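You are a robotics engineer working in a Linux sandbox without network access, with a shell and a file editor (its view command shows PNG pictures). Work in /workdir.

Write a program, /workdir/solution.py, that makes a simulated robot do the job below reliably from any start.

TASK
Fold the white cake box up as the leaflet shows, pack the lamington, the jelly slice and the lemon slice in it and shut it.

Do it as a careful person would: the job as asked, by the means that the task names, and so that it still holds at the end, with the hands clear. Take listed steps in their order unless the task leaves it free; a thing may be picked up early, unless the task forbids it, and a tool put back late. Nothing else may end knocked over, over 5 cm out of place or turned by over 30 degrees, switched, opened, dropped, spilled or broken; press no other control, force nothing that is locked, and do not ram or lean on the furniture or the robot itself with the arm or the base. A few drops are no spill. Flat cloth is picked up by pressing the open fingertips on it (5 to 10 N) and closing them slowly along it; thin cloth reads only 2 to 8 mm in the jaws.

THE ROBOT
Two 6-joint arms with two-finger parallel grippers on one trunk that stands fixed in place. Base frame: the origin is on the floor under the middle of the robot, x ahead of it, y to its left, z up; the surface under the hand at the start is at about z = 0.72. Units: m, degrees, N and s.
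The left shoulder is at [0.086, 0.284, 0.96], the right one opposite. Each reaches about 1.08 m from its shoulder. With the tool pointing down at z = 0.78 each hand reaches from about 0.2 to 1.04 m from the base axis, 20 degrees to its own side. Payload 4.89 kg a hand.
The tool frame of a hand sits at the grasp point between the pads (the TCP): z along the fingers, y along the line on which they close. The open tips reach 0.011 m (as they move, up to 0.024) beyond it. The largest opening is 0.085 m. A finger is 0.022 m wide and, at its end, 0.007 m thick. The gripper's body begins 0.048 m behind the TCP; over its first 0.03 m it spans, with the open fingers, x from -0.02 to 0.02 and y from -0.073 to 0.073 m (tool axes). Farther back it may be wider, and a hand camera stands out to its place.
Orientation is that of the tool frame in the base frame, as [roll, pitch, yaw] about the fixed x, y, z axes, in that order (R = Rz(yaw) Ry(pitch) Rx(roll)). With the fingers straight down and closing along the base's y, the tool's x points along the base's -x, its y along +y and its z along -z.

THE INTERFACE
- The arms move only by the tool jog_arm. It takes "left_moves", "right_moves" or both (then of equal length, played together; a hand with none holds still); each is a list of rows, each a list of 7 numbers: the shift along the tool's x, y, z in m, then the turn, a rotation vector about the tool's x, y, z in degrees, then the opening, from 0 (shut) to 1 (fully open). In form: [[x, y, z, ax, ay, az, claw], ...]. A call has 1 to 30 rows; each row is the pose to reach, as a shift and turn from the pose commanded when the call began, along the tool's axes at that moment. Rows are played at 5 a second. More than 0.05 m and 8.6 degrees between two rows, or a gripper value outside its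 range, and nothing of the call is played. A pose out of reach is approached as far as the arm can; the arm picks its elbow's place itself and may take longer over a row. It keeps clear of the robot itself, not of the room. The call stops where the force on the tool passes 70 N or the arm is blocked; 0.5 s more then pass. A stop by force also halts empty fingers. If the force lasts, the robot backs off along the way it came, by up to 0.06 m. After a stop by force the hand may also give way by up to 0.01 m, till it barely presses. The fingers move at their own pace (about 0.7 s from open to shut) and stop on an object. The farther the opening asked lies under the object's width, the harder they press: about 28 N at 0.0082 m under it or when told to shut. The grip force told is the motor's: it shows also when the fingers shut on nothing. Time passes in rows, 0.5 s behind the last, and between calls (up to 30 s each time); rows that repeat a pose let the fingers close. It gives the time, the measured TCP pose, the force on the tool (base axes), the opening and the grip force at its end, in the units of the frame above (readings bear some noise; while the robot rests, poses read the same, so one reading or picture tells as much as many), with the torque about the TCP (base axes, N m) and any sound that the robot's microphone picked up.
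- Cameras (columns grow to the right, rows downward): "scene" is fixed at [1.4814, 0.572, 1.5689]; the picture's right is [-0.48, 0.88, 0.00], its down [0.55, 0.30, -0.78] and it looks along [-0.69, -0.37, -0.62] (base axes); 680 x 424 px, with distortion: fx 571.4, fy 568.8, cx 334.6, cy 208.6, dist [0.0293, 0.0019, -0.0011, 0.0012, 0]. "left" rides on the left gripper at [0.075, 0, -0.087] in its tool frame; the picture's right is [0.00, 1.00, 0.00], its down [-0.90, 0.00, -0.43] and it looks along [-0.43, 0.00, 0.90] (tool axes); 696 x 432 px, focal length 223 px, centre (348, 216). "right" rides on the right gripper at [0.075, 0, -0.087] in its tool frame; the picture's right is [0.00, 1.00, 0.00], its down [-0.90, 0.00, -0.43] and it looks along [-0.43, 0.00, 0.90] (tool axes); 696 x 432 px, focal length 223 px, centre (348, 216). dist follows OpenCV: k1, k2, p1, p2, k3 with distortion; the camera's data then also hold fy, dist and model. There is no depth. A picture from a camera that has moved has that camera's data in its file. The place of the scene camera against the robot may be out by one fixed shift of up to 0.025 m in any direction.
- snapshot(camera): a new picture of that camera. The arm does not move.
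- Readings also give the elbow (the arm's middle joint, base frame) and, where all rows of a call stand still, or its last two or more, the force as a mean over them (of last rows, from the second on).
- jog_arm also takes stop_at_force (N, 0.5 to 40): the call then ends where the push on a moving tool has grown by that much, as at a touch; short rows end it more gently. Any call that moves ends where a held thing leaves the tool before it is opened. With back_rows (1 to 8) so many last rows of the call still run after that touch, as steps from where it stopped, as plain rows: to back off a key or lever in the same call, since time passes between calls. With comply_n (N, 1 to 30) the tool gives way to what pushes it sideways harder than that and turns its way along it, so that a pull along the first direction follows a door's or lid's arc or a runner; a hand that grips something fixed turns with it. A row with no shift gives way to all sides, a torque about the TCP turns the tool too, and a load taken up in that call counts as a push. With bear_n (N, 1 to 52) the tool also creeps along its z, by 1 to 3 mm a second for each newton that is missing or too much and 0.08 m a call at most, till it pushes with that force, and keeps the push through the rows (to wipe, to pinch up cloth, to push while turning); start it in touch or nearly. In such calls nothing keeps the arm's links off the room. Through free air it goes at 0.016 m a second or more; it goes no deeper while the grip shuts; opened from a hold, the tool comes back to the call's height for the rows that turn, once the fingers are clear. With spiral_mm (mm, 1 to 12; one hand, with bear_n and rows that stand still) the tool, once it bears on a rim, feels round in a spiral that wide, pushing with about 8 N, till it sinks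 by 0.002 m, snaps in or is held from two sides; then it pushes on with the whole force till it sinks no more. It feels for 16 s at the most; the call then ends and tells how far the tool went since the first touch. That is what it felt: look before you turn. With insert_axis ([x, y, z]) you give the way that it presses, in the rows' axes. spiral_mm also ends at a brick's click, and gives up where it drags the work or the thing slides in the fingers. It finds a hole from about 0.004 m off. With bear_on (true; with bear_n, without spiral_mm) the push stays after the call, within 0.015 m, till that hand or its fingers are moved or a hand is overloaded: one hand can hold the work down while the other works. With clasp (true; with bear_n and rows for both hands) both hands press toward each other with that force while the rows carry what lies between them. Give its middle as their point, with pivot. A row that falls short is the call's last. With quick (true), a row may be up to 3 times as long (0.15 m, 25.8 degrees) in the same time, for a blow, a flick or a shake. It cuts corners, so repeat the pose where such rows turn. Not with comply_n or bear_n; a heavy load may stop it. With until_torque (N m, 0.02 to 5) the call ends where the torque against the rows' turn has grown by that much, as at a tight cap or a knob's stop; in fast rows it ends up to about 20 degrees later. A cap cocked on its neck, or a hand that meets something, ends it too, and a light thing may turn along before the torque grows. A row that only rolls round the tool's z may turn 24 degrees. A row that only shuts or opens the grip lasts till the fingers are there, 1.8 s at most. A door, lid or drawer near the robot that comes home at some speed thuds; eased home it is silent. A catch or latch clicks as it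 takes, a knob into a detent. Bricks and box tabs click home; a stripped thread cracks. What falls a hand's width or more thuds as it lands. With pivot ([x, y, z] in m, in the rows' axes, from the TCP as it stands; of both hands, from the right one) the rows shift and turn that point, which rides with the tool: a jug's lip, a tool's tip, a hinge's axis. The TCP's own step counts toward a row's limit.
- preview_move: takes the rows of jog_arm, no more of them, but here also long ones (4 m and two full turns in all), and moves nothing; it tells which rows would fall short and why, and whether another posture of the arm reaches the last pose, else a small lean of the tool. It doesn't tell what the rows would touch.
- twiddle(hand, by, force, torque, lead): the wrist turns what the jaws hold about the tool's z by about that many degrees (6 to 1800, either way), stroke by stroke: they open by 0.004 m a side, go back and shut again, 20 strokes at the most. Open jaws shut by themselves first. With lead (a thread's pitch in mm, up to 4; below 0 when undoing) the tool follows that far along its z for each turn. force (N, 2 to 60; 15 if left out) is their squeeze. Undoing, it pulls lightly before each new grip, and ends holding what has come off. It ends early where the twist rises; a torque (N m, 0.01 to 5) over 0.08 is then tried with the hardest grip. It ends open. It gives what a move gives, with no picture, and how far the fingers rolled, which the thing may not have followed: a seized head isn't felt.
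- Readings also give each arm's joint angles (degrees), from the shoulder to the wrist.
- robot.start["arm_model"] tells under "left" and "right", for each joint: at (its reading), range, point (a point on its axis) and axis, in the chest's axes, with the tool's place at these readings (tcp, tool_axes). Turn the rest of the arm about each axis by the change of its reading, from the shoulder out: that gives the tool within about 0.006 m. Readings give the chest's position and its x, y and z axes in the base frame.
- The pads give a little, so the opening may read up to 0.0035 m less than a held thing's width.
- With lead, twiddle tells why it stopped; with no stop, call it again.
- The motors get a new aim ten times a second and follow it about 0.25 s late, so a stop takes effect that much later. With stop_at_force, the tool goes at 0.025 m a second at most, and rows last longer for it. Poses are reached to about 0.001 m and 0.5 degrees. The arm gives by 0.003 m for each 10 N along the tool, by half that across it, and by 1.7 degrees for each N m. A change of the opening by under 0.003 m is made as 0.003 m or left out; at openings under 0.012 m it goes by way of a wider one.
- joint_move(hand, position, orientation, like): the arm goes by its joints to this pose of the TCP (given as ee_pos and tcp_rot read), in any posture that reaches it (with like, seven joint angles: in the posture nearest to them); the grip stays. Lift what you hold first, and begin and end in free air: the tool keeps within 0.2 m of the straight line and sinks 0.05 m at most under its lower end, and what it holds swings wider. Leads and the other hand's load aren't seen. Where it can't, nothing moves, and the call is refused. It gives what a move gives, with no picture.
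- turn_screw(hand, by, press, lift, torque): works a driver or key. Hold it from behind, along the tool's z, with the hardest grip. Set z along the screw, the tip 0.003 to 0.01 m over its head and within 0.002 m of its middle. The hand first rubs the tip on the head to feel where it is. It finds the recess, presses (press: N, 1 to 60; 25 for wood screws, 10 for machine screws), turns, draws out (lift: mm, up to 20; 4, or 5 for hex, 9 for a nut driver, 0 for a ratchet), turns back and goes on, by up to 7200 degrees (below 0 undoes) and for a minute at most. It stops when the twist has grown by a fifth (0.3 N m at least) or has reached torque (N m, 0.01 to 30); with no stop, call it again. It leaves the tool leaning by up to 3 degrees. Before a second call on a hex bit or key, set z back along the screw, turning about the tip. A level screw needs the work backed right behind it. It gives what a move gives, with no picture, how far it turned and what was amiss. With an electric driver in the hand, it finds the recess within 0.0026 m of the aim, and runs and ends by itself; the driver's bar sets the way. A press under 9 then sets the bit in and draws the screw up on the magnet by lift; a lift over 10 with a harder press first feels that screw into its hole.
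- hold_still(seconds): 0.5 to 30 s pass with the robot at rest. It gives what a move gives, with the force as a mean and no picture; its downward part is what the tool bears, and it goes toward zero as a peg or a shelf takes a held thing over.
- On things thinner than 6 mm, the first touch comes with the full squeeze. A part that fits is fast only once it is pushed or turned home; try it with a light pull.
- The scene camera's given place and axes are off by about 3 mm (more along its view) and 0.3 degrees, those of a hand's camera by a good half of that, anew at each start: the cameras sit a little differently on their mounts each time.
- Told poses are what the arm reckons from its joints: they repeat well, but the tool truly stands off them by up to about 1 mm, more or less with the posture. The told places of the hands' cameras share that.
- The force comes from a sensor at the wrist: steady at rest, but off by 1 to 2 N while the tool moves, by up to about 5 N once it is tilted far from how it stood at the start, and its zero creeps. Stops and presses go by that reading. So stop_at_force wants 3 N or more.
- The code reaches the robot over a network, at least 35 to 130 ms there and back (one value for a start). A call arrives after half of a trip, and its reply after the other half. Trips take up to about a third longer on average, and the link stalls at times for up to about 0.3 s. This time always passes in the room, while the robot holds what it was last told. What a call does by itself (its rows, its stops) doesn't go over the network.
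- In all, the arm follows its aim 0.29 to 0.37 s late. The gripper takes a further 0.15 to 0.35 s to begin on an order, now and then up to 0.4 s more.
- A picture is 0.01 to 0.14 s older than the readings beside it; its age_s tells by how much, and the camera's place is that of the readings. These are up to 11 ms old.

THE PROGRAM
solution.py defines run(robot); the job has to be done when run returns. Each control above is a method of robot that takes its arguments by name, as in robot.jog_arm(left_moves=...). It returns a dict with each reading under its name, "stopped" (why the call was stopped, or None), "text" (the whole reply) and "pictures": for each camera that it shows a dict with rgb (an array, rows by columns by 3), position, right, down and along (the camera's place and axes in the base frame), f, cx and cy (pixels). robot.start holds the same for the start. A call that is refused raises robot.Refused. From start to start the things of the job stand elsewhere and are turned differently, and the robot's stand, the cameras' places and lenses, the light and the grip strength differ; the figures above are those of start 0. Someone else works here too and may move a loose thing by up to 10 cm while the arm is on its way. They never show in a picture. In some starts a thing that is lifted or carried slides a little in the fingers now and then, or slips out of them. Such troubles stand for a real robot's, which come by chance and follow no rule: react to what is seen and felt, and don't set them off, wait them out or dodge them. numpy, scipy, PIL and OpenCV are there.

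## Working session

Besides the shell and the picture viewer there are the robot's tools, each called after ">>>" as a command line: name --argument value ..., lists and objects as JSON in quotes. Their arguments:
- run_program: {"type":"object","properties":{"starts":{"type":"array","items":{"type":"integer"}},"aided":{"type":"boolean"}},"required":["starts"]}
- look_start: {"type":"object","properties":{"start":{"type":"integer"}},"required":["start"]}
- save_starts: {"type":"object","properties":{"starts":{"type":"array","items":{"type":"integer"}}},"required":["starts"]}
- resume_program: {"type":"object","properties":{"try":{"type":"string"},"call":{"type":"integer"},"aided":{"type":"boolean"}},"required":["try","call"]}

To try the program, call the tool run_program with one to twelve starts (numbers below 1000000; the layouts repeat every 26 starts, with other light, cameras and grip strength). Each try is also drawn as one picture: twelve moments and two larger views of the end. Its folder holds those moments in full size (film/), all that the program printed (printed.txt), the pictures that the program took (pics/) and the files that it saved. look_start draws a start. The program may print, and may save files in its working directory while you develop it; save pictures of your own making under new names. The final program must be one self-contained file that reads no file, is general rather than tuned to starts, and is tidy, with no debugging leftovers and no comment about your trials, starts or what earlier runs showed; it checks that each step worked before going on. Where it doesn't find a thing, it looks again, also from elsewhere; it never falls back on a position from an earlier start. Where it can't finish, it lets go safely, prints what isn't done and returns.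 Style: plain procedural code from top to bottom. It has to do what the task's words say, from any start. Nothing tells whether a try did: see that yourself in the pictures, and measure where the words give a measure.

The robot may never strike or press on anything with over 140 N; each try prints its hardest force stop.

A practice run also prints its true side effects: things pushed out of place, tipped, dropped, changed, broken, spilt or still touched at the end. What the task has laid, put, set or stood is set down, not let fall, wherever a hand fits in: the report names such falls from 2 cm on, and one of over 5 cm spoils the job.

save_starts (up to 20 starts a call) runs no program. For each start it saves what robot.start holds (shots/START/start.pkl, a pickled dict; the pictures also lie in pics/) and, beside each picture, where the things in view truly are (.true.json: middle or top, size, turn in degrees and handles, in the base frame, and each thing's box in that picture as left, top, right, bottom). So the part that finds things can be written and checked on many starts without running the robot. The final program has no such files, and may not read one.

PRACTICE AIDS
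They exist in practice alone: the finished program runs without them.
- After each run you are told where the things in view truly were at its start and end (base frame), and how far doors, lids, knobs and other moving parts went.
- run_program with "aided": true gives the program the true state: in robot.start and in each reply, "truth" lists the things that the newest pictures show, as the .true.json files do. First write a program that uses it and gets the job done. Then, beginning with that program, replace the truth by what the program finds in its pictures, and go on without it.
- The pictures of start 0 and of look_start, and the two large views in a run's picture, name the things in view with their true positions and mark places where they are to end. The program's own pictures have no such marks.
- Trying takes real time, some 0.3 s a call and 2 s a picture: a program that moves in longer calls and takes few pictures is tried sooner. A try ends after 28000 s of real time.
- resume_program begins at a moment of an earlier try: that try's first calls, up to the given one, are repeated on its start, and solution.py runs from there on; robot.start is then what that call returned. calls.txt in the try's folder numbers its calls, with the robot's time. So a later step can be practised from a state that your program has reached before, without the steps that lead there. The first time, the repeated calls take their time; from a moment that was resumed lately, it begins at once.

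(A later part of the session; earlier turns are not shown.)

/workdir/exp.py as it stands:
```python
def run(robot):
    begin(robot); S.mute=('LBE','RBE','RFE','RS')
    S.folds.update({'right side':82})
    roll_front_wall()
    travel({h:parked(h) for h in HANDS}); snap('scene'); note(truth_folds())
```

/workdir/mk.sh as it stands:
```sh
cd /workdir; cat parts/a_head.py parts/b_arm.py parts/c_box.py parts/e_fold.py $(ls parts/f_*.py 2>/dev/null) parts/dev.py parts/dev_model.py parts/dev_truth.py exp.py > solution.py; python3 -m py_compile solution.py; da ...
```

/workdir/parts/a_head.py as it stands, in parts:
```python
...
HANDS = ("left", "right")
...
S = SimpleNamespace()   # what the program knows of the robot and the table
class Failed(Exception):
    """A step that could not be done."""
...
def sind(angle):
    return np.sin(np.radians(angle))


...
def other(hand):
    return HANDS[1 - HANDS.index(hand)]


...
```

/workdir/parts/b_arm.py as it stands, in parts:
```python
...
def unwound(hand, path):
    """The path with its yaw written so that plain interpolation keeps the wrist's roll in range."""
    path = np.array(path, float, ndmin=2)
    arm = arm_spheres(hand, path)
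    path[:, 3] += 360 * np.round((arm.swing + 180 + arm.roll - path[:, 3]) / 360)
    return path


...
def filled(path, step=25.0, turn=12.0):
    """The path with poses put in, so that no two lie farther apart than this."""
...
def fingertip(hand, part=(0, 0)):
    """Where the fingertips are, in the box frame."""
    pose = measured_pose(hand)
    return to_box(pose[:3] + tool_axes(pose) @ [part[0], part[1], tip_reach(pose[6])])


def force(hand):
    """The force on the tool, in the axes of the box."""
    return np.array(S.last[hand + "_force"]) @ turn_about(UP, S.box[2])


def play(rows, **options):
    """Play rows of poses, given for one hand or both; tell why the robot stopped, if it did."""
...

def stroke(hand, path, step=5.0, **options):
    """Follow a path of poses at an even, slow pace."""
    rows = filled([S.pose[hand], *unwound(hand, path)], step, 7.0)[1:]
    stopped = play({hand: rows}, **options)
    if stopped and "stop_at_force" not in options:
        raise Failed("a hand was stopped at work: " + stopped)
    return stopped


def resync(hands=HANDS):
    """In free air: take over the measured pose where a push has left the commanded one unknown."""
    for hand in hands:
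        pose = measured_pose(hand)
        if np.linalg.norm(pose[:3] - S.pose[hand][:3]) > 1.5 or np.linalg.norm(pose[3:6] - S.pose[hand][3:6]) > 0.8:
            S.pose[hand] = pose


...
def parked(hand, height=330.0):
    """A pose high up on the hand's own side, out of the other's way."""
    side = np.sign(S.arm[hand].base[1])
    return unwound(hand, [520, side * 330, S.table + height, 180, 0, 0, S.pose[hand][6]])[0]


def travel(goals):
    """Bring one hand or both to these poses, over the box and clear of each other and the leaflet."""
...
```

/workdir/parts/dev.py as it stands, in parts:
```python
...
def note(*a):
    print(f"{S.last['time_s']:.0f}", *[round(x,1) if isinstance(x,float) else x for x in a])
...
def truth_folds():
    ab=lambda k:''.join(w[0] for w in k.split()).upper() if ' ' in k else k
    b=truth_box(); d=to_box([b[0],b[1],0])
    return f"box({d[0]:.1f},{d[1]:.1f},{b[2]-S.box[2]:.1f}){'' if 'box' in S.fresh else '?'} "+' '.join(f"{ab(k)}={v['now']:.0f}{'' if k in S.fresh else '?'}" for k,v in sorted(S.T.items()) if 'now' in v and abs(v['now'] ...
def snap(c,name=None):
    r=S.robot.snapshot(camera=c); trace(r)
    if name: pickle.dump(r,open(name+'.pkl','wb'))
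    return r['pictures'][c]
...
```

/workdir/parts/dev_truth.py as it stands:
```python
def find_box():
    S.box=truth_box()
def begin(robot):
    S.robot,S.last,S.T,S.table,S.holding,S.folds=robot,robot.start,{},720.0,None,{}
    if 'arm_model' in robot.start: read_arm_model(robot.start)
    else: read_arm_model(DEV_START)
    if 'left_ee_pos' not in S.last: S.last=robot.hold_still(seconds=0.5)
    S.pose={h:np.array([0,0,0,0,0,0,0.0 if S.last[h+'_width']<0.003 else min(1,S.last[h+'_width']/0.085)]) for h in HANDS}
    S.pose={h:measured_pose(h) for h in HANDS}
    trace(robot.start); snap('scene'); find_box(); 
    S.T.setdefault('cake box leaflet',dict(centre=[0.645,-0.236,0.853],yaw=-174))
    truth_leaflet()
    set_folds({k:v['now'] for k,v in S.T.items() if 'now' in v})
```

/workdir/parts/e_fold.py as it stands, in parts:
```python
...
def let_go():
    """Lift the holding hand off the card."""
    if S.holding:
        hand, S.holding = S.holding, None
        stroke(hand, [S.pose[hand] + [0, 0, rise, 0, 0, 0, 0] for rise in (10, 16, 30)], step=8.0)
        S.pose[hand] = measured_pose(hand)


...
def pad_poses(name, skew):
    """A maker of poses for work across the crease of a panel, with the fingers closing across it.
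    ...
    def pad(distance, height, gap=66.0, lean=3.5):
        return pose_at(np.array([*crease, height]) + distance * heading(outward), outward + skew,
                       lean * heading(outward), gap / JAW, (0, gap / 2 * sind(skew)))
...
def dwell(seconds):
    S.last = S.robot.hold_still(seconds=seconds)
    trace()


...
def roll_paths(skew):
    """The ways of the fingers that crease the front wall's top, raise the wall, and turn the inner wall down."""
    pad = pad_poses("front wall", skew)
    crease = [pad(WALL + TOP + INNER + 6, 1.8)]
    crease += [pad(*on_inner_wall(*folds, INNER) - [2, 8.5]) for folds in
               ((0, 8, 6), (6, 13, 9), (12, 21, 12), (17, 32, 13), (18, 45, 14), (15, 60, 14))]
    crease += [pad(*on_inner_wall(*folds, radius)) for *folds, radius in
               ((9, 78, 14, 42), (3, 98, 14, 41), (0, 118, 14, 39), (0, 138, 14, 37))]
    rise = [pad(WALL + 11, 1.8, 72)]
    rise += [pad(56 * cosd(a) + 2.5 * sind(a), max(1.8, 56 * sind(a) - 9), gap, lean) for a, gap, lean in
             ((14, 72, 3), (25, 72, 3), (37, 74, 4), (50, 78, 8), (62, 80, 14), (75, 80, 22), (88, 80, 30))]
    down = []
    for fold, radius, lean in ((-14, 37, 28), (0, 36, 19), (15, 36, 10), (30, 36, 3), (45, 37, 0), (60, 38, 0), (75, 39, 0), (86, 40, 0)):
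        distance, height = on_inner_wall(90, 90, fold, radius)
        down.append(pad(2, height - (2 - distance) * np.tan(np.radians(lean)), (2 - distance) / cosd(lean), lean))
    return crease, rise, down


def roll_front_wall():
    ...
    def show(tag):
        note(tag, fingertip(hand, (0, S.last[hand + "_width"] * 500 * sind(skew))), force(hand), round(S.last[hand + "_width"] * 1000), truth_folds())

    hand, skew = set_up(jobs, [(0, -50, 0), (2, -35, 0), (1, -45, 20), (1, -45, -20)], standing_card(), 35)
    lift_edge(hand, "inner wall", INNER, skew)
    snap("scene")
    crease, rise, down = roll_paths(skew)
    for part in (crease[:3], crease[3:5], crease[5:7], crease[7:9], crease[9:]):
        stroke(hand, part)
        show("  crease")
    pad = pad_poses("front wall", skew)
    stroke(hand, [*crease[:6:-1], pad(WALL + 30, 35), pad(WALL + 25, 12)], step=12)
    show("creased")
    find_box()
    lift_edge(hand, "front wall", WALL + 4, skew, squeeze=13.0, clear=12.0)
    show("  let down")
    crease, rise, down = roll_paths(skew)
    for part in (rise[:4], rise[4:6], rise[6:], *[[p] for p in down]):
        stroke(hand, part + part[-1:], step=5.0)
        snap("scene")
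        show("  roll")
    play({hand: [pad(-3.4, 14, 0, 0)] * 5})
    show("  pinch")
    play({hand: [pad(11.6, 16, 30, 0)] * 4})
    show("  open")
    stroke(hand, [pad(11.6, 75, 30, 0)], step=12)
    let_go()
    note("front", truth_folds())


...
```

```bash
cd /workdir && ls runs | tail -5 && cat runs/020_start0/printed.txt | tail -50 && cat mont.py crop.py fake.py
```

```text
016_start0
017_start0
018_start0
019_start0
020_start0
   >> ['taken']
217 choice 23 left 90 hold [-54.  -4.  29.] 225.0 [ -5. -11.]
232   edge 0.9 -5.4 [196.2  -0.3   2.9] [13.6  0.1 -0.1]
235   lifted True [9.2 1.9 4. ] box(0.3,0.1,0.1) IW=22 LFE=74 LS=82 WT=17
239   crease [190.7  -0.7  24.4] [4.7 0.9 0.3] 66 box(0.5,0.2,0.1) FW=3 IW=15 LFE=74 LS=82 WT=12
242   crease [165.7  -0.7  57.7] [ 3.5 -0.7  0.3] 66 box(0.5,0.2,0.1) FW=13 IW=23 LFE=74 LS=82 WT=29
244   crease [140.4  -0.9  63.8] [3.  0.1 0.8] 66 box(0.5,0.2,0.1) FW=12 IW=23 LFE=74 LS=82 WT=57
246   crease [122.3  -0.6  49. ] [1.1 0.1 1.5] 66 box(0.6,0.4,-0.1) IW=22 LFE=74 LS=82 WT=92
248   crease [102.4  -0.5  26.1] [1.  0.1 2. ] 66 box(0.8,0.4,-0.2) IW=21 LFE=88 LS=82 WT=131
251 creased [163.8  -0.9  11.9] [-0.5 -0.1  0.6] 65 box(1.2,0.4,0.1) IW=10 LFE=74 LS=82 WT=67
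256   edge 0.7 -4.6 [141.1  -0.9   2.4] [5.6 0.2 1.9]
257   edge 0.7 -7.4 [140.3  -0.5   2.1] [11.4 -1.1  0.3]
261   lifted True [ 6.6 -0.3  1.9] box(0.1,0.2,-0.1) FW=40 IW=7 LFE=75 LS=80 WT=70
263   let down [151.    0.    9.2] [-0.7  0.3  0.6] 65 box(0.1,0.2,-0.1) FW=16 IW=7 LFE=74 LS=80 WT=67
266   roll [133.9  -0.   24.7] [ 1.1 -0.3 -1.2] 76 box(0.1,0.2,-0.1) FW=29 IW=10 LFE=74 LS=80 WT=70
268   roll [117.4   0.3  42.6] [ 4.5 -0.8  1.3] 80 box(0.1,0.2,-0.1) FW=55 IW=10 LFE=78 LS=76 WT=68
270   roll [91.9  0.2 48. ] [ 2.5 -0.2 -0.6] 80 box(0.1,0.2,-0.1) FW=84 IW=10 LFE=97 LS=76 WT=56
271   roll [96.2  0.1 41.6] [ 4.8 -0.6  3.4] 61 box(0.1,0.2,-0.1) FW=78 IW=15 LFE=88 LS=77 WT=59
273   roll [95.8 -0.2 41.5] [2.8 0.6 4. ] 60 box(0.1,0.2,-0.1) FW=79 IW=22 LFE=93 LS=78 WT=60
274   roll [96.1 -0.2 41.9] [3.4 1.  5.9] 57 box(0.1,0.2,-0.1) FW=79 IW=52 LFE=91 LS=79 WT=42
276   roll [96.7 -0.1 41.7] [ 0.8  3.2 13.1] 54 box(0.3,0.1,0.1) FW=80 IW=78 LFE=89 LS=80 WT=23
278   roll [98.2 -0.6 39.2] [-2.   3.4 20. ] 53 box(0.3,0.1,0.1) FW=79 IW=85 LFE=87 LS=81 WT=20
279   roll [98.  -1.7 31. ] [-9.3  2.5 19.1] 53 box(0.3,0.1,0.1) FW=79 IW=87 LFE=87 LS=82 WT=19
280   roll [97.8 -2.1 26.7] [-21.    3.1  24.2] 52 box(0.7,0.2,-0.1) FW=80 IW=93 LFE=88 LS=83 WT=16
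281   roll [100.2  -2.   22. ] [-21.5   0.2  19.7] 51 box(3.7,0.1,-0.2) FW=80 IW=97 LFE=88 LS=84 WT=14
283   pinch [100.7  -2.4  19. ] [-23.3  -1.7  15.1] 51 box(4.0,-0.0,-0.2) FW=80 IW=98 LFE=88 LS=85 WT=16
286   open [101.1  -1.8  18.8] [-22.2  -1.5  10. ] 52 box(4.2,-0.1,-0.2) FW=80 IW=100 LFE=88 LS=86 WT=17
289 front box(9.9,1.4,0.4) BW=10 FW=59 IW=100 LFE=87 LS=86 lid=5 WT=15
294 box(-59.6,174.4,-290.3) BW=2 FW=29 IW=100 LFE=74 LS=84 lid=5? WT=17
import sys,glob
from PIL import Image, ImageDraw
d=sys.argv[1]
if not '/' in d: d=sorted(glob.glob(f'runs/{d}*'))[-1] if d!='last' else sorted(glob.glob('runs/*'))[-1]
fs=[f for f in sorted(glob.glob(d+'/pics/*.png')) if not f.split('/')[-1].startswith('000')]
if len(sys.argv)>2 and sys.argv[2]!='all':
    fs=eval('fs['+sys.argv[2]+']') if ':' in sys.argv[2] else [fs[int(i)] for i in sys.argv[2].split(',')]
sc=float(sys.argv[3]) if len(sys.argv)>3 else (1 if len(fs)<=4 else 0.72)
nc=2 if len(fs)<=4 else 3 if sc>0.55 else 4
w,h=int(696*sc),int(432*sc)
W=Image.new('RGB',(w*min(nc,len(fs)),h*((len(fs)+nc-1)//nc)))
for k,f in enumerate(fs):
    im=Image.open(f).convert('RGB').resize((w,h),Image.LANCZOS); ImageDraw.Draw(im).text((4,4),f.split('/')[-1],fill=(0,255,0))
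    W.paste(im,((k%nc)*w,(k//nc)*h))
W.save('tmp/m.png'); print(d,len(fs))
import sys,glob
from PIL import Image, ImageDraw
d=sorted(glob.glob('runs/*'))[-1] if sys.argv[1]=='last' else sorted(glob.glob(f'runs/{sys.argv[1]}*'))[-1]
fs=[f for f in sorted(glob.glob(d+'/pics/*.png')) if not f.split('/')[-1].startswith('000')]
if sys.argv[2]!='all': fs=eval('fs['+sys.argv[2]+']') if ':' in sys.argv[2] else [fs[int(i)] for i in sys.argv[2].split(',')]
box=tuple(int(v) for v in sys.argv[3].split(',')); sc=float(sys.argv[4]); w,h=int((box[2]-box[0])*sc),int((box[3]-box[1])*sc)
nc=max(1,min(len(fs),1400//w))
W=Image.new('RGB',(w*nc,h*((len(fs)+nc-1)//nc)))
for k,f in enumerate(fs):
    im=Image.open(f).convert('RGB').crop(box).resize((w,h),Image.LANCZOS); ImageDraw.Draw(im).text((4,4),f.split('/')[-1],fill=(0,255,0))
    W.paste(im,((k%nc)*w,(k//nc)*h))
W.save('tmp/m.png'); print(d,len(fs))
# dry run of solution.py against a perfect kinematic robot (no contacts)
import pickle,json,sys,time,numpy as np,importlib.util
from scipy.spatial.transform import Rotation as R
class Robot:
    Refused=Exception
    def __init__(s,n):
        s.start=pickle.load(open(f'shots/{n}/start.pkl','rb')); T={}
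        for c in ('scene','left','right'):
            for t in json.load(open(f'shots/{n}/pics/000_{c}.true.json'))['things']: T[t['name']]=t
        s.start['truth']=list(T.values()); s.r=dict(s.start); s.r['text']='time_s'; s.calls=0
    def jog_arm(s,**k):
        s.calls+=1
        for h in ('left','right'):
            if h+'_moves' in k:
                rows=np.array(k[h+'_moves']); assert len(rows)<=30
                d=np.diff(np.vstack([np.zeros(7),rows]),axis=0); assert np.linalg.norm(d[:,:3],axis=1).max()<0.05,d
                q=R.from_rotvec(np.vstack([np.zeros(3),rows[:,3:6]]),degrees=True); assert np.degrees((q[:-1].inv()*q[1:]).magnitude()).max()<8.6
                A=R.from_euler('xyz',s.r[h+'_tcp_rot'],degrees=True); row=rows[-1].copy()
                if 'stop_at_force' in k: row[:3]*=0.6
                s.r[h+'_ee_pos']=list(np.array(s.r[h+'_ee_pos'])+A.apply(row[:3])); s.r[h+'_tcp_rot']=list((A*R.from_rotvec(row[3:6],degrees=True)).as_euler('xyz',degrees=True)); s.r[h+'_width']=row[6]*0.085
        s.r['time_s']+=0.5+0.2*len(rows); s.r['stopped']='touch' if 'stop_at_force' in k else None
        return dict(s.r)
    def snapshot(s,camera): return dict(s.r)
    def hold_still(s,seconds): s.r['time_s']+=seconds; return dict(s.r)
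if __name__=='__main__':
    spec=importlib.util.spec_from_file_location('sol','solution.py'); m=importlib.util.module_from_spec(spec); spec.loader.exec_module(m)
    for n in sys.argv[1:]:
        t=time.time(); r=Robot(n); m.run(r); print('start',n,'calls',r.calls,'sim',r.r['time_s'],'cpu',time.time()-t)
```

View /workdir/start0/pics/000_scene.png

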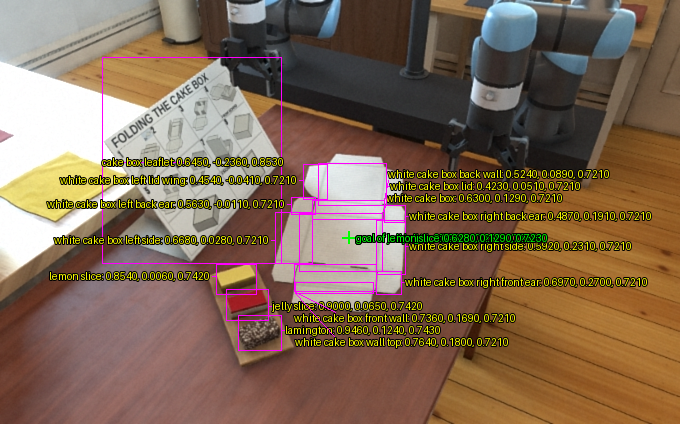

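```bash
cd /workdir && python3 - <<'E'
import re
s=open('parts/e_fold.py').read()
s=s.replace("((9, 78, 14, 42), (3, 98, 14, 41), (0, 118, 14, 39), (0, 138, 14, 37))]","((9, 78, 14, 42), (3, 98, 14, 41), (0, 118, 14, 39), (0, 138, 14, 37), (0, 150, 14, 37))]")
s=s.replace("((14, 72, 3), (25, 72, 3), (37, 74, 4), (50, 78, 8), (62, 80, 14), (75, 80, 22), (88, 80, 30))]","((14, 72, 3), (25, 72, 3), (37, 76, 5), (50, 80, 12), (62, 82, 22), (75, 82, 33), (86, 82, 42))]\n    rise += [pad(5, 47, 54, 42)]")
s=s.replace("((-14, 37, 28), (0, 36, 19), (15, 36, 10), (30, 36, 3), (45, 37, 0), (60, 38, 0), (75, 39, 0), (86, 40, 0)):","((-35, 37, 39), (-20, 37, 29), (-5, 37, 18), (15, 37, 6), (30, 37, 0), (45, 37, 0), (60, 38, 0), (75, 39, 0), (86, 40, 0)):")
s=s.replace("""        show("  crease")
    pad""","""        show("  crease")
    dwell(3)
    pad""")
s=s.replace("for part in (rise[:4], rise[4:6], rise[6:], *[[p] for p in down]):","for part in (rise[:4], rise[4:6], rise[6:8], rise[8:], *[[p] for p in down]):")
s=s.replace("""    play({hand: [pad(-3.4, 14, 0, 0)] * 5})
    show("  pinch")
    play({hand: [pad(11.6, 16, 30, 0)] * 4})
    show("  open")
    stroke(hand, [pad(11.6, 75, 30, 0)], step=12)
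    let_go()
    note("front", truth_folds())
""","""    play({hand: [pad(-3.4, 14, 0, 0)] * 5})
    show("  pinch")
    snap("scene"); snap(hand); snap(other(hand))
    play({hand: [pad(11.6, 16, 30, 0)] * 4})
    show("  open")
    snap("scene"); snap(hand); snap(other(hand))
""")
open('parts/e_fold.py','w').write(s)
open('exp.py','w').write('''def run(robot):
    begin(robot); S.mute=('LBE','RBE')
    S.folds.update({'right side':82})
    roll_front_wall()
''')
E
sh mk.sh
```

```text
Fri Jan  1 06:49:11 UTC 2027
```

>>> resume_program --try "018_start0" --call 76 --aided true

```text
start 0: the program crashed; ended at 284 s after 43 calls; force stops 0; side effects: cake box is still touched; cake box front is still touched; cake box inner is still touched; picture: runs/021_start0/film.png
truly, at the start (base frame, m): white cake box middle [0.63, 0.129, 0.721], turned 111.0 degrees; lamington middle [0.946, 0.124, 0.743], turned 146.0 degrees; white cake box inside top [0.628, 0.129, 0.723], turned 111.0 degrees; jelly slice middle [0.9, 0.065, 0.742], turned 139.0 degrees; lemon slice middle [0.854, 0.006, 0.742], turned 144.0 degrees; cake box leaflet middle [0.645, -0.236, 0.853], turned -174.0 degrees; white cake box right front ear middle [0.697, 0.27, 0.721], turned to -0.0 degrees (shut 90.0, open 0.0); white cake box right side middle [0.592, 0.231, 0.721], turned to -0.0 degrees (shut 90.0, open 0.0); white cake box left back ear middle [0.563, -0.011, 0.721], turned to 0.0 degrees (shut 90.0, open 0.0); white cake box left lid wing middle [0.454, -0.041, 0.721], turned to 0.0 degrees (shut 90.0, open 0.0); white cake box right back ear middle [0.487, 0.191, 0.721], turned to 0.0 degrees (shut 90.0, open 0.0); white cake box left side middle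 [0.668, 0.028, 0.721], turned to -0.0 degrees (shut 90.0, open 0.0); white cake box lid middle [0.423, 0.051, 0.721], turned to 0.0 degrees (shut 90.0, open 0.0); white cake box front wall middle [0.736, 0.169, 0.721], turned to -0.0 degrees (shut 90.0, open 0.0); white cake box back wall middle [0.524, 0.089, 0.721], turned to -0.0 degrees (shut 90.0, open 0.0); white cake box wall top middle [0.764, 0.18, 0.721], turned to -0.0 degrees (shut 90.0, open 0.0)
truly, at the end (base frame, m): white cake box middle [0.636, 0.132, 0.721], turned 111.0 degrees; lamington middle [0.946, 0.124, 0.743], turned 146.0 degrees; white cake box inside top [0.634, 0.132, 0.723], turned 111.0 degrees; jelly slice middle [0.9, 0.065, 0.742], turned 139.0 degrees; lemon slice middle [0.854, 0.006, 0.742], turned 144.0 degrees; white cake box wall top middle [0.714, 0.162, 0.774], turned to 97.9 degrees (shut 90.0, open 0.0); white cake box inner wall middle [0.692, 0.154, 0.757], turned to 31.4 degrees (shut 90.0, open 0.0); white cake box front wall middle [0.717, 0.163, 0.748], turned to 89.3 degrees (shut 90.0, open 0.0); white cake box left front ear middle [0.732, 0.113, 0.748], turned to 89.6 degrees (shut 90.0, open 0.0); white cake box right front ear middle [0.696, 0.211, 0.748], turned to 89.6 degrees (shut 90.0, open 0.0); white cake box left back ear middle [0.569, 0.05, 0.748], turned to 73.0 degrees (shut 90.0, open 0.0); white cake box back wall middle [0.53, 0.093, 0.721], turned to 0.0 degrees (shut 90.0, open 0.0); white cake box right back ear middle [0.53, 0.15, 0.748], turned to 71.3 degrees (shut 90.0, open 0.0); white cake box left side middle [0.665, 0.056, 0.748], turned to 90.0 degrees (shut 90.0, open 0.0); white cake box right side middle [0.607, 0.209, 0.748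], turned to 90.0 degrees (shut 90.0, open 0.0); white cake box lid middle [0.429, 0.055, 0.722], turned to -0.0 degrees (shut 90.0, open 0.0)
truly, parts that move: white cake box right front ear turns from 90 (shut) to 0 (open) degrees: -0 at the start, -0 to 106.9 on the way, 89.6 at the end; white cake box right side turns from 90 (shut) to 0 (open) degrees: -0 at the start, -0 to 90 on the way, 90 at the end; white cake box left back ear turns from 90 (shut) to 0 (open) degrees: 0 at the start, 0 to 73 on the way, 73 at the end; white cake box left lid wing turns from 90 (shut) to 0 (open) degrees: 0 at the start, 0 to 0 on the way, 0 at the end; white cake box right back ear turns from 90 (shut) to 0 (open) degrees: 0 at the start, 0 to 71.3 on the way, 71.3 at the end; white cake box left side turns from 90 (shut) to 0 (open) degrees: -0 at the start, -0 to 90 on the way, 90 at the end; white cake box lid turns from 90 (shut) to 0 (open) degrees: 0 at the start, 0 to 0 on the way, -0 at the end; white cake box front wall turns from 90 (shut) to 0 (open) degrees: -0 at the start, -0 to 89.3 on the way, 89.3 at the end
=12 IW=22 LFE=74 LS=82 RFE=74 RS=82 WT=59
245   crease [122.9   0.1  49.2] [1.4 1.  0.8] 66 box(0.6,0.4,0.2) IW=20 LFE=74 LS=82 RFE=74 RS=82 WT=92
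248   crease [99.   0.4 18.1] [0.5 1.2 2.9] 66 box(0.7,0.6,0.1) IW=19 LFE=96 LS=82 RFE=96 RS=82 WT=144
255 creased [164.1   0.9  11.2] [-0.5 -0.2 -0.6] 65 box(1.2,0.4,0.1) IW=9 LFE=74 LS=82 RFE=74 RS=82 WT=83
260   edge 0.8 -4.6 [140.8  -0.    1.1] [4.  0.5 0.6]
261   edge 0.8 -8.2 [140.    0.1   1.8] [10.8  0.5 -0.1]
264   lifted True [5.4 1.2 0.8] box(0.1,0.2,-0.1) FW=41 IW=9 LFE=75 LS=80 RFE=75 RS=80 WT=88
266   let down [151.8  -0.1   9.3] [-1.  -0.4 -0.1] 65 box(0.3,0.1,0.1) FW=16 IW=9 LFE=74 LS=80 RFE=74 RS=80 WT=83
269   roll [134.6   0.1  25.6] [ 2.2  0.  -0.7] 77 box(0.3,0.1,0.1) FW=26 IW=9 LFE=74 LS=80 RFE=74 RS=80 WT=83
272   roll [118.2   0.1  43.2] [ 5.  -0.2  2.3] 83 box(0.3,0.1,0.1) FW=53 IW=9 LFE=78 LS=77 RFE=78 RS=77 WT=83
274   roll [94.4 -0.1 48.2] [ 2.3 -2.9 -1.1] 82 box(0.3,0.1,0.1) FW=81 IW=8 LFE=97 LS=76 RFE=97 RS=76 WT=66
275   roll [92.6 -0.4 46.8] [ 0.5 -2.1 -0.7] 55 box(0.3,0.1,0.1) FW=84 IW=8 LFE=96 LS=78 RFE=96 RS=78 WT=61
277   roll [90.   0.2 46.3] [ 2.1 -1.5 -0.6] 50 box(0.3,0.1,0.1) FW=86 IW=8 LFE=100 LS=78 RFE=100 RS=78 WT=60
278   roll [89.2 -0.4 45. ] [-0.1 -1.4  1.4] 50 box(0.3,0.1,0.1) FW=88 IW=10 LFE=104 LS=81 RFE=104 RS=81 WT=66
280   roll [88.9 -0.3 46. ] [ 0.2 -0.6  2.7] 48 box(0.3,0.1,0.1) FW=89 IW=15 LFE=107 LS=85 RFE=107 RS=85 WT=73
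281   roll [89.4 -0.1 42.5] [ 1.4 -0.3  0.4] 46 box(0.3,0.1,0.1) FW=88 IW=12 LFE=90 LS=89 RFE=90 RS=89 WT=93
282   roll [88.9 -0.2 38.2] [0.4 0.8 3.5] 42 box(0.3,0.1,0.1) FW=89 IW=19 LFE=90 LS=90 RFE=90 RS=90 WT=98
   >> ['stopped in row 3 (left hand): the held thing left the tool; the commanded pose is now the measured one']
Traceback (most recent call last):
  File "solution.py", line 757, in run
    roll_front_wall()
    ~~~~~~~~~~~~~~~^^
  File "solution.py", line 656, in roll_front_wall
    stroke(hand, part + part[-1:], step=5.0)
    ~~~~~~^^^^^^^^^^^^^^^^^^^^^^^^^^^^^^^^^^
  File "solution.py", line 305, in stroke
    raise Failed("a hand was stopped at work: " + stopped)
<run_path>.Failed: a hand was stopped at work: stopped in row 3 (left hand): the held thing left the tool; the commanded pose is now the measured one
```

```bash
cd /workdir && python3 - <<'E'
s=open('parts/b_arm.py').read()
old=s[s.index("def stroke("):s.index("def resync(")]
new='''def stroke(hand, path, step=5.0, **options):
    """Follow a path of poses at an even, slow pace; card that turns between the fingers is no reason to stop."""
    rows = filled([S.pose[hand], *unwound(hand, path)], step, 7.0)[1:]
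    for _ in range(8):
        stopped = play({hand: rows}, **options)
        if not stopped or "left the tool" not in stopped:
            break
        nearest = np.linalg.norm(rows[:, :6] - S.pose[hand][:6], axis=1).argmin()
        rows = filled([S.pose[hand], *rows[nearest:]], step, 7.0)[1:]
    if stopped and "stop_at_force" not in options:
        raise Failed("a hand was stopped at work: " + stopped)
    return stopped


'''
s=s.replace(old,new)
open('parts/b_arm.py','w').write(s)
E
sh mk.sh; cat runs/021_start0/calls.txt | tail -45 | cut -c1-150
```

```text
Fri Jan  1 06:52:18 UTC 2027
75 216.8 s jog_arm
76 216.9 s snapshot
77 217.0 s snapshot
78 221.8 s jog_arm
79 223.1 s jog_arm
80 224.6 s jog_arm
81 226.0 s jog_arm
82 227.9 s jog_arm
83 229.6 s jog_arm
84 231.3 s jog_arm
85 234.5 s jog_arm
86 236.5 s jog_arm
87 236.6 s snapshot
88 238.8 s jog_arm
89 241.4 s jog_arm
90 243.6 s jog_arm
91 245.2 s jog_arm
92 247.8 s jog_arm
93 251.4 s hold_still
94 254.8 s jog_arm
95 255.8 s jog_arm
96 257.6 s jog_arm
97 259.8 s jog_arm
98 261.0 s jog_arm
99 264.3 s jog_arm
100 266.5 s jog_arm
101 269.3 s jog_arm
102 269.4 s snapshot
103 271.6 s jog_arm
104 271.7 s snapshot
105 273.5 s jog_arm
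106 273.6 s snapshot
107 275.0 s jog_arm
108 275.1 s snapshot
109 276.7 s jog_arm
110 276.8 s snapshot
111 278.0 s jog_arm
112 278.1 s snapshot
113 279.9 s jog_arm
114 279.9 s snapshot
115 281.2 s jog_arm
116 281.2 s snapshot
117 282.4 s jog_arm
118 282.5 s snapshot
119 284.1 s jog_arm
```

>>> resume_program --try "018_start0" --call 76 --aided true

```text
start 0: the program ran to its end; ended at 296 s after 59 calls; force stops 0; side effects: cake box is still touched; cake box inner is still touched; picture: runs/022_start0/film.png
truly, at the start (base frame, m): white cake box middle [0.63, 0.129, 0.721], turned 111.0 degrees; lamington middle [0.946, 0.124, 0.743], turned 146.0 degrees; white cake box inside top [0.628, 0.129, 0.723], turned 111.0 degrees; jelly slice middle [0.9, 0.065, 0.742], turned 139.0 degrees; lemon slice middle [0.854, 0.006, 0.742], turned 144.0 degrees; cake box leaflet middle [0.645, -0.236, 0.853], turned -174.0 degrees; white cake box right front ear middle [0.697, 0.27, 0.721], turned to -0.0 degrees (shut 90.0, open 0.0); white cake box right side middle [0.592, 0.231, 0.721], turned to -0.0 degrees (shut 90.0, open 0.0); white cake box left back ear middle [0.563, -0.011, 0.721], turned to 0.0 degrees (shut 90.0, open 0.0); white cake box left lid wing middle [0.454, -0.041, 0.721], turned to 0.0 degrees (shut 90.0, open 0.0); white cake box right back ear middle [0.487, 0.191, 0.721], turned to 0.0 degrees (shut 90.0, open 0.0); white cake box left side middle [0.668, 0.028, 0.721], turned to -0.0 degrees (shut 90.0, open 0.0); white cake box lid middle [0.423, 0.051, 0.721], turned to 0.0 degrees (shut 90.0, open 0.0); white cake box front wall middle [0.736, 0.169, 0.721], turned to -0.0 degrees (shut 90.0, open 0.0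); white cake box back wall middle [0.524, 0.089, 0.721], turned to -0.0 degrees (shut 90.0, open 0.0); white cake box wall top middle [0.764, 0.18, 0.721], turned to -0.0 degrees (shut 90.0, open 0.0)
truly, at the end (base frame, m): white cake box middle [0.637, 0.133, 0.721], turned 111.0 degrees; lamington middle [0.946, 0.124, 0.743], turned 146.0 degrees; white cake box inside top [0.635, 0.132, 0.723], turned 111.0 degrees; jelly slice middle [0.9, 0.065, 0.742], turned 139.0 degrees; lemon slice middle [0.854, 0.006, 0.742], turned 144.0 degrees; white cake box front wall middle [0.718, 0.163, 0.748], turned to 88.9 degrees (shut 90.0, open 0.0); white cake box inner wall middle [0.704, 0.158, 0.749], turned to 65.5 degrees (shut 90.0, open 0.0); white cake box wall top middle [0.716, 0.162, 0.774], turned to 95.0 degrees (shut 90.0, open 0.0); white cake box right front ear middle [0.697, 0.211, 0.748], turned to 89.5 degrees (shut 90.0, open 0.0); white cake box left front ear middle [0.733, 0.113, 0.748], turned to 89.5 degrees (shut 90.0, open 0.0); white cake box left back ear middle [0.57, 0.05, 0.748], turned to 73.0 degrees (shut 90.0, open 0.0); white cake box back wall middle [0.531, 0.093, 0.721], turned to 0.0 degrees (shut 90.0, open 0.0); white cake box right back ear middle [0.531, 0.151, 0.748], turned to 71.3 degrees (shut 90.0, open 0.0); white cake box left side middle [0.665, 0.056, 0.748], turned to 90.0 degrees (shut 90.0, open 0.0); white cake box right side middle [0.608, 0.209, 0.748], turned to 89.9 degrees (shut 90.0, open 0.0); white cake box lid middle [0.43, 0.055, 0.722], turned to -0.0 degrees (shut 90.0, open 0.0)
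truly, parts that move: white cake box right front ear turns from 90 (shut) to 0 (open) degrees: -0 at the start, -0 to 106.1 on the way, 89.5 at the end; white cake box right side turns from 90 (shut) to 0 (open) degrees: -0 at the start, -0 to 90.6 on the way, 89.9 at the end; white cake box left back ear turns from 90 (shut) to 0 (open) degrees: 0 at the start, 0 to 73 on the way, 73 at the end; white cake box left lid wing turns from 90 (shut) to 0 (open) degrees: 0 at the start, 0 to 0 on the way, 0 at the end; white cake box right back ear turns from 90 (shut) to 0 (open) degrees: 0 at the start, 0 to 71.3 on the way, 71.3 at the end; white cake box left side turns from 90 (shut) to 0 (open) degrees: -0 at the start, -0 to 90 on the way, 90 at the end; white cake box lid turns from 90 (shut) to 0 (open) degrees: 0 at the start, 0 to 0 on the way, -0 at the end; white cake box front wall turns from 90 (shut) to 0 (open) degrees: -0 at the start, -0 to 89.2 on the way, 88.9 at the end
3   0.3  63.6] [ 1.7 -0.5  0.4] 67 box(0.6,0.4,0.2) FW=12 IW=22 LFE=74 LS=82 RFE=74 RS=82 WT=58
246   crease [123.3   0.3  49.2] [1.4 0.2 1.2] 67 box(0.6,0.4,0.2) IW=21 LFE=74 LS=82 RFE=74 RS=82 WT=92
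249   crease [99.1  0.3 18.1] [0.2 0.7 3.6] 66 box(0.7,0.6,0.1) IW=19 LFE=96 LS=82 RFE=96 RS=82 WT=144
256 creased [164.4   0.9  11.7] [-0.8 -0.1  0.2] 66 box(1.3,0.6,0.0) IW=9 LFE=74 LS=82 RFE=74 RS=82 WT=83
261   edge 0.7 -4.6 [140.3  -0.3   0.8] [3.6 0.  0.1]
262   edge 0.7 -7.8 [139.7  -0.3   1.2] [ 9.4  0.8 -0.8]
265   lifted True [4.4 1.4 0.9] box(0.2,-0.1,0.1) FW=41 IW=9 LFE=75 LS=80 RFE=75 RS=80 WT=87
268   let down [151.7   0.2   9.1] [-0.4 -0.1  0. ] 66 box(0.2,-0.1,0.1) FW=16 IW=9 LFE=74 LS=80 RFE=74 RS=80 WT=83
270   roll [134.9  -0.2  25.1] [3.4 0.3 0.1] 77 box(0.2,-0.1,0.1) FW=27 IW=9 LFE=74 LS=80 RFE=74 RS=80 WT=83
273   roll [117.5  -0.5  42.7] [ 3.9 -2.9  1.3] 81 box(0.2,-0.1,0.1) FW=55 IW=9 LFE=78 LS=76 RFE=78 RS=76 WT=83
275   roll [94.  -0.4 48.2] [ 2.2 -2.1 -0.9] 81 box(0.2,-0.1,0.1) FW=82 IW=8 LFE=98 LS=76 RFE=98 RS=76 WT=66
276   roll [93.2 -0.5 47. ] [ 0.4 -0.8 -0.4] 54 box(0.2,-0.1,0.1) FW=83 IW=8 LFE=94 LS=78 RFE=94 RS=78 WT=61
278   roll [90.  -0.2 46.4] [ 1.5 -3.4 -0.3] 50 box(0.2,-0.1,0.1) FW=87 IW=8 LFE=100 LS=79 RFE=100 RS=78 WT=60
279   roll [89.6 -0.5 45.2] [ 1.1 -1.5  0.5] 50 box(0.2,-0.1,0.1) FW=88 IW=11 LFE=103 LS=81 RFE=103 RS=81 WT=66
281   roll [88.9 -0.7 46. ] [-0.3 -0.2  3.9] 48 box(0.2,-0.1,0.1) FW=89 IW=15 LFE=106 LS=85 RFE=106 RS=85 WT=72
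282   roll [89.2 -0.5 42.8] [ 2.2 -0.2  1.9] 45 box(0.2,-0.1,0.1) FW=89 IW=14 LFE=97 LS=91 RFE=91 RS=89 WT=91
284   roll [89.4 -0.3 37.8] [ 0.1 -1.3  0.8] 42 box(0.2,-0.1,0.1) FW=88 IW=20 LFE=90 LS=90 RFE=90 RS=90 WT=97
   >> ['stopped in row 3 (left hand): the held thing left the tool; the commanded pose is now the measured one']
287   roll [89.5 -0.2 31.1] [-0.2 -0.5  4.3] 37 box(0.4,0.0,0.0) FW=89 IW=33 LFE=90 LS=90 RFE=90 RS=90 WT=98
288   roll [88.9  0.1 23.9] [ 0.7 -0.6  4.9] 28 box(0.4,0.0,0.0) FW=89 IW=51 LFE=90 LS=90 RFE=90 RS=90 WT=98
290   roll [89.2 -0.  19.7] [-3.1  0.4  7.9] 22 box(0.4,0.0,0.0) FW=89 IW=62 LFE=90 LS=90 RFE=90 RS=90 WT=98
291   roll [89.1  0.  19.2] [-13.9   2.7  14.4] 22 box(0.4,0.0,0.0) FW=89 IW=64 LFE=90 LS=90 RFE=90 RS=90 WT=96
293   pinch [89.5 -0.1 19. ] [-16.1   2.4  14.3] 22 box(1.0,-0.2,0.0) FW=89 IW=65 LFE=90 LS=90 RFE=90 RS=90 WT=96
296   open [98.3 -0.1 16.6] [-4.2 -0.8  4.4] 31 box(1.0,-0.2,0.0) FW=89 IW=66 LFE=90 LS=90 RFE=90 RS=90 WT=95
```

```bash
cd /workdir && tail -22 runs/022_start0/calls.txt | cut -c1-150; cat > exp.py <<'E'
def run(robot):
    begin(robot); S.mute=('LBE','RBE','LFE','RFE','LS','RS')
    hand,skew='left',90; S.holding='right'
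    def show(tag):
        note(tag, fingertip(hand, (0, S.last[hand + "_width"] * 500 * sind(skew))), force(hand), round(S.last[hand + "_width"] * 1000), S.last[hand+'_gripper_force'], truth_folds())
    pad = pad_poses("front wall", skew)
    show('start')
    for h,g in ((21,35),(19,30),(19,26),(19.5,22),(20,18),(20.5,14),(21,10),(21,6)):
        p=pad(2+min(0,g-10)/2,h,g,0)
        stroke(hand,[p,p,p]); snap('scene'); show(' close')
    stroke(hand,[pad(-3,21,0,0)]*4); snap('scene'); show(' pinch')
    stroke(hand,[pad(-3,16,0,0)]*3,step=2); snap('scene'); show(' down')
    snap(hand); snap(other(hand))
    stroke(hand, [pad(11.6, 17, 30, 0)] * 4); snap('scene')
    show("  open")
    stroke(hand, [pad(11.6, 75, 30, 0)], step=12)
    let_go()
    travel({h:parked(h) for h in HANDS}); snap('scene'); note(truth_folds())
E
sh mk.sh
```

```text
114 281.0 s snapshot
115 282.2 s jog_arm
116 282.2 s snapshot
117 284.1 s jog_arm
118 284.1 s snapshot
119 285.8 s jog_arm
120 286.8 s jog_arm
121 286.9 s snapshot
122 288.1 s jog_arm
123 288.1 s snapshot
124 290.0 s jog_arm
125 290.0 s snapshot
126 291.1 s jog_arm
127 291.1 s snapshot
128 292.8 s jog_arm
129 292.8 s snapshot
130 292.9 s snapshot
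131 292.9 s snapshot
132 295.6 s jog_arm
133 295.6 s snapshot
134 295.7 s snapshot
135 295.8 s snapshot
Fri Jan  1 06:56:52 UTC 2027
```

>>> resume_program --try "022_start0" --call 120 --aided true

```text
start 0: the program ran to its end; ended at 313 s after 30 calls; force stops 0; side effects: none; picture: runs/023_start0/film.png
truly, at the start (base frame, m): white cake box middle [0.63, 0.129, 0.721], turned 111.0 degrees; lamington middle [0.946, 0.124, 0.743], turned 146.0 degrees; white cake box inside top [0.628, 0.129, 0.723], turned 111.0 degrees; jelly slice middle [0.9, 0.065, 0.742], turned 139.0 degrees; lemon slice middle [0.854, 0.006, 0.742], turned 144.0 degrees; cake box leaflet middle [0.645, -0.236, 0.853], turned -174.0 degrees; white cake box right front ear middle [0.697, 0.27, 0.721], turned to -0.0 degrees (shut 90.0, open 0.0); white cake box right side middle [0.592, 0.231, 0.721], turned to -0.0 degrees (shut 90.0, open 0.0); white cake box left back ear middle [0.563, -0.011, 0.721], turned to 0.0 degrees (shut 90.0, open 0.0); white cake box left lid wing middle [0.454, -0.041, 0.721], turned to 0.0 degrees (shut 90.0, open 0.0); white cake box right back ear middle [0.487, 0.191, 0.721], turned to 0.0 degrees (shut 90.0, open 0.0); white cake box left side middle [0.668, 0.028, 0.721], turned to -0.0 degrees (shut 90.0, open 0.0); white cake box lid middle [0.423, 0.051, 0.721], turned to 0.0 degrees (shut 90.0, open 0.0); white cake box front wall middle [0.736, 0.169, 0.721], turned to -0.0 degrees (shut 90.0, open 0.0); white cake box back wall middle [0.524, 0.089, 0.721], turned to -0.0 degrees (shut 90.0, open 0.0); white cake box wall top middle [0.764, 0.18, 0.721], turned to -0.0 degrees (shut 90.0, open 0.0)
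truly, at the end (base frame, m): white cake box middle [0.636, 0.132, 0.722], turned 110.0 degrees; lamington middle [0.946, 0.124, 0.743], turned 146.0 degrees; white cake box inside top [0.634, 0.131, 0.723], turned 110.0 degrees; jelly slice middle [0.9, 0.065, 0.742], turned 139.0 degrees; lemon slice middle [0.854, 0.006, 0.742], turned 144.0 degrees; cake box leaflet middle [0.645, -0.236, 0.853], turned -174.0 degrees; white cake box right side middle [0.607, 0.21, 0.748], turned to 86.8 degrees (shut 90.0, open 0.0); white cake box right back ear middle [0.53, 0.151, 0.75], turned to 71.3 degrees (shut 90.0, open 0.0); white cake box right front ear middle [0.697, 0.212, 0.75], turned to 84.7 degrees (shut 90.0, open 0.0); white cake box inner wall middle [0.721, 0.164, 0.775], turned to 40.7 degrees (shut 90.0, open 0.0); white cake box wall top middle [0.746, 0.173, 0.765], turned to 72.8 degrees (shut 90.0, open 0.0); white cake box right lid wing middle [0.391, 0.145, 0.722], turned to 0.0 degrees (shut 90.0, open 0.0); white cake box back wall middle [0.53, 0.092, 0.721], turned to -0.0 degrees (shut 90.0, open 0.0); white cake box front wall middle [0.733, 0.168, 0.742], turned to 50.7 degrees (shut 90.0, open 0.0); white cake box left back ear middle [0.569, 0.048, 0.75], turned to 73.0 degrees (shut 90.0, open 0.0); white cake box left front ear middle [0.735, 0.111, 0.75], turned to 84.7 degrees (shut 90.0, open 0.0)
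truly, parts that move: white cake box right front ear turns from 90 (shut) to 0 (open) degrees: -0 at the start, -0 to 106.1 on the way, 84.7 at the end; white cake box right side turns from 90 (shut) to 0 (open) degrees: -0 at the start, -0 to 90.6 on the way, 86.8 at the end; white cake box left back ear turns from 90 (shut) to 0 (open) degrees: 0 at the start, 0 to 73 on the way, 73 at the end; white cake box left lid wing turns from 90 (shut) to 0 (open) degrees: 0 at the start, 0 to 0 on the way, 0 at the end; white cake box right back ear turns from 90 (shut) to 0 (open) degrees: 0 at the start, 0 to 71.3 on the way, 71.3 at the end; white cake box left side turns from 90 (shut) to 0 (open) degrees: -0 at the start, -0 to 90 on the way, 86.8 at the end; white cake box lid turns from 90 (shut) to 0 (open) degrees: 0 at the start, 0 to 0 on the way, 0 at the end; white cake box front wall turns from 90 (shut) to 0 (open) degrees: -0 at the start, -0 to 89 on the way, 50.7 at the end
287 start [88.9 -0.  31.3] [-0.2 -0.5  4.3] 37 1.6 box(0.0,0.0,0.0) FW=89 IW=33 WT=98
288  close [88.8  0.2 20.2] [-1.  -0.3  3.2] 36 0.7 box(0.0,0.0,0.0) FW=89 IW=44 WT=98
290  close [88.6  0.3 18. ] [-2.   1.1  3.1] 31 1.4 box(0.0,0.0,0.0) FW=89 IW=51 WT=98
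   >> ['stopped in row 3 (left hand): the held thing left the tool; the commanded pose is now the measured one']
293  close [88.8  0.4 18.5] [-0.9 -0.4 -2.1] 26 2.6 box(0.0,0.0,0.0) FW=89 IW=57 WT=97
294  close [88.7  0.1 19. ] [0.3 2.  0.1] 23 3.4 box(0.0,0.0,0.0) FW=89 IW=62 WT=97
295  close [88.7  0.1 18.8] [-3.7 -0.5 -1.3] 22 11.5 box(0.2,-0.1,-0.1) FW=89 IW=63 WT=97
297  close [89.1  0.  18.6] [-9.6  1.2  0.1] 21 24.9 box(0.6,-0.2,-0.1) FW=89 IW=68 WT=93
298  close [89.6 -0.1 18.7] [-10.2  -1.   -1.5] 20 22.5 box(1.2,-0.2,-0.3) FW=89 IW=72 WT=90
299  close [90.   0.  18.7] [-9.  -1.1 -2.5] 20 21.6 box(1.6,-0.2,-0.1) FW=89 IW=73 WT=90
301  pinch [90.4  0.  18.5] [-8.2 -0.7 -1.9] 20 21.8 box(1.7,-0.0,0.1) FW=89 IW=74 WT=89
303  down [90.6 -0.  18.7] [-9.2  0.2  5.7] 20 27.7 box(2.0,0.1,0.1) FW=89 IW=76 WT=88
305   open [98.2  0.6 17.1] [-0.8 -0.2  0.1] 30 0.0 box(2.0,0.1,0.1) FW=89 IW=79 WT=86
313 box(-0.6,-0.8,-0.0) FW=51 IW=41 WT=73
```

```bash
cd /workdir
cat > exp.py <<'E'
def run(robot):
    begin(robot); S.mute=('LBE','RBE','LFE','RFE','LS','RS')
    hand,skew='left',90; S.holding='right'
    def show(tag):
        note(tag, fingertip(hand, (0, S.last[hand + "_width"] * 500 * sind(skew))), force(hand), round(S.last[hand + "_width"] * 1000), S.last[hand+'_gripper_force'], truth_folds())
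    pad = pad_poses("front wall", skew)
    show('start')
    for h,g in ((20,40),(13,36),(9,31),(7,27),(7,22),(7.5,18),(8,14),(8.5,10),(9,6)):
        p=pad(2+min(0,g-10)/2,h,g,0)
        stroke(hand,[p,p,p]); snap('scene'); show(' close')
    stroke(hand,[pad(-3,10,0,0)]*4); snap('scene'); show(' pinch')
    stroke(hand,[pad(-3,14,0,0)]*4); snap('scene'); show(' up')
    stroke(hand,[pad(-3,18,0,0)]*4); snap('scene'); show(' up')
    stroke(hand,[pad(-3,5,0,0)]*3,step=2); snap('scene'); show(' down')
    snap(hand); snap(other(hand))
    stroke(hand, [pad(11.6, 17, 30, 0)] * 4); snap('scene')
    show("  open")
    stroke(hand, [pad(11.6, 75, 30, 0)], step=12)
    let_go()
    travel({h:parked(h) for h in HANDS}); snap('scene'); note(truth_folds())
E
sh mk.sh
```

```text
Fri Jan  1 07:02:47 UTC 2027
```

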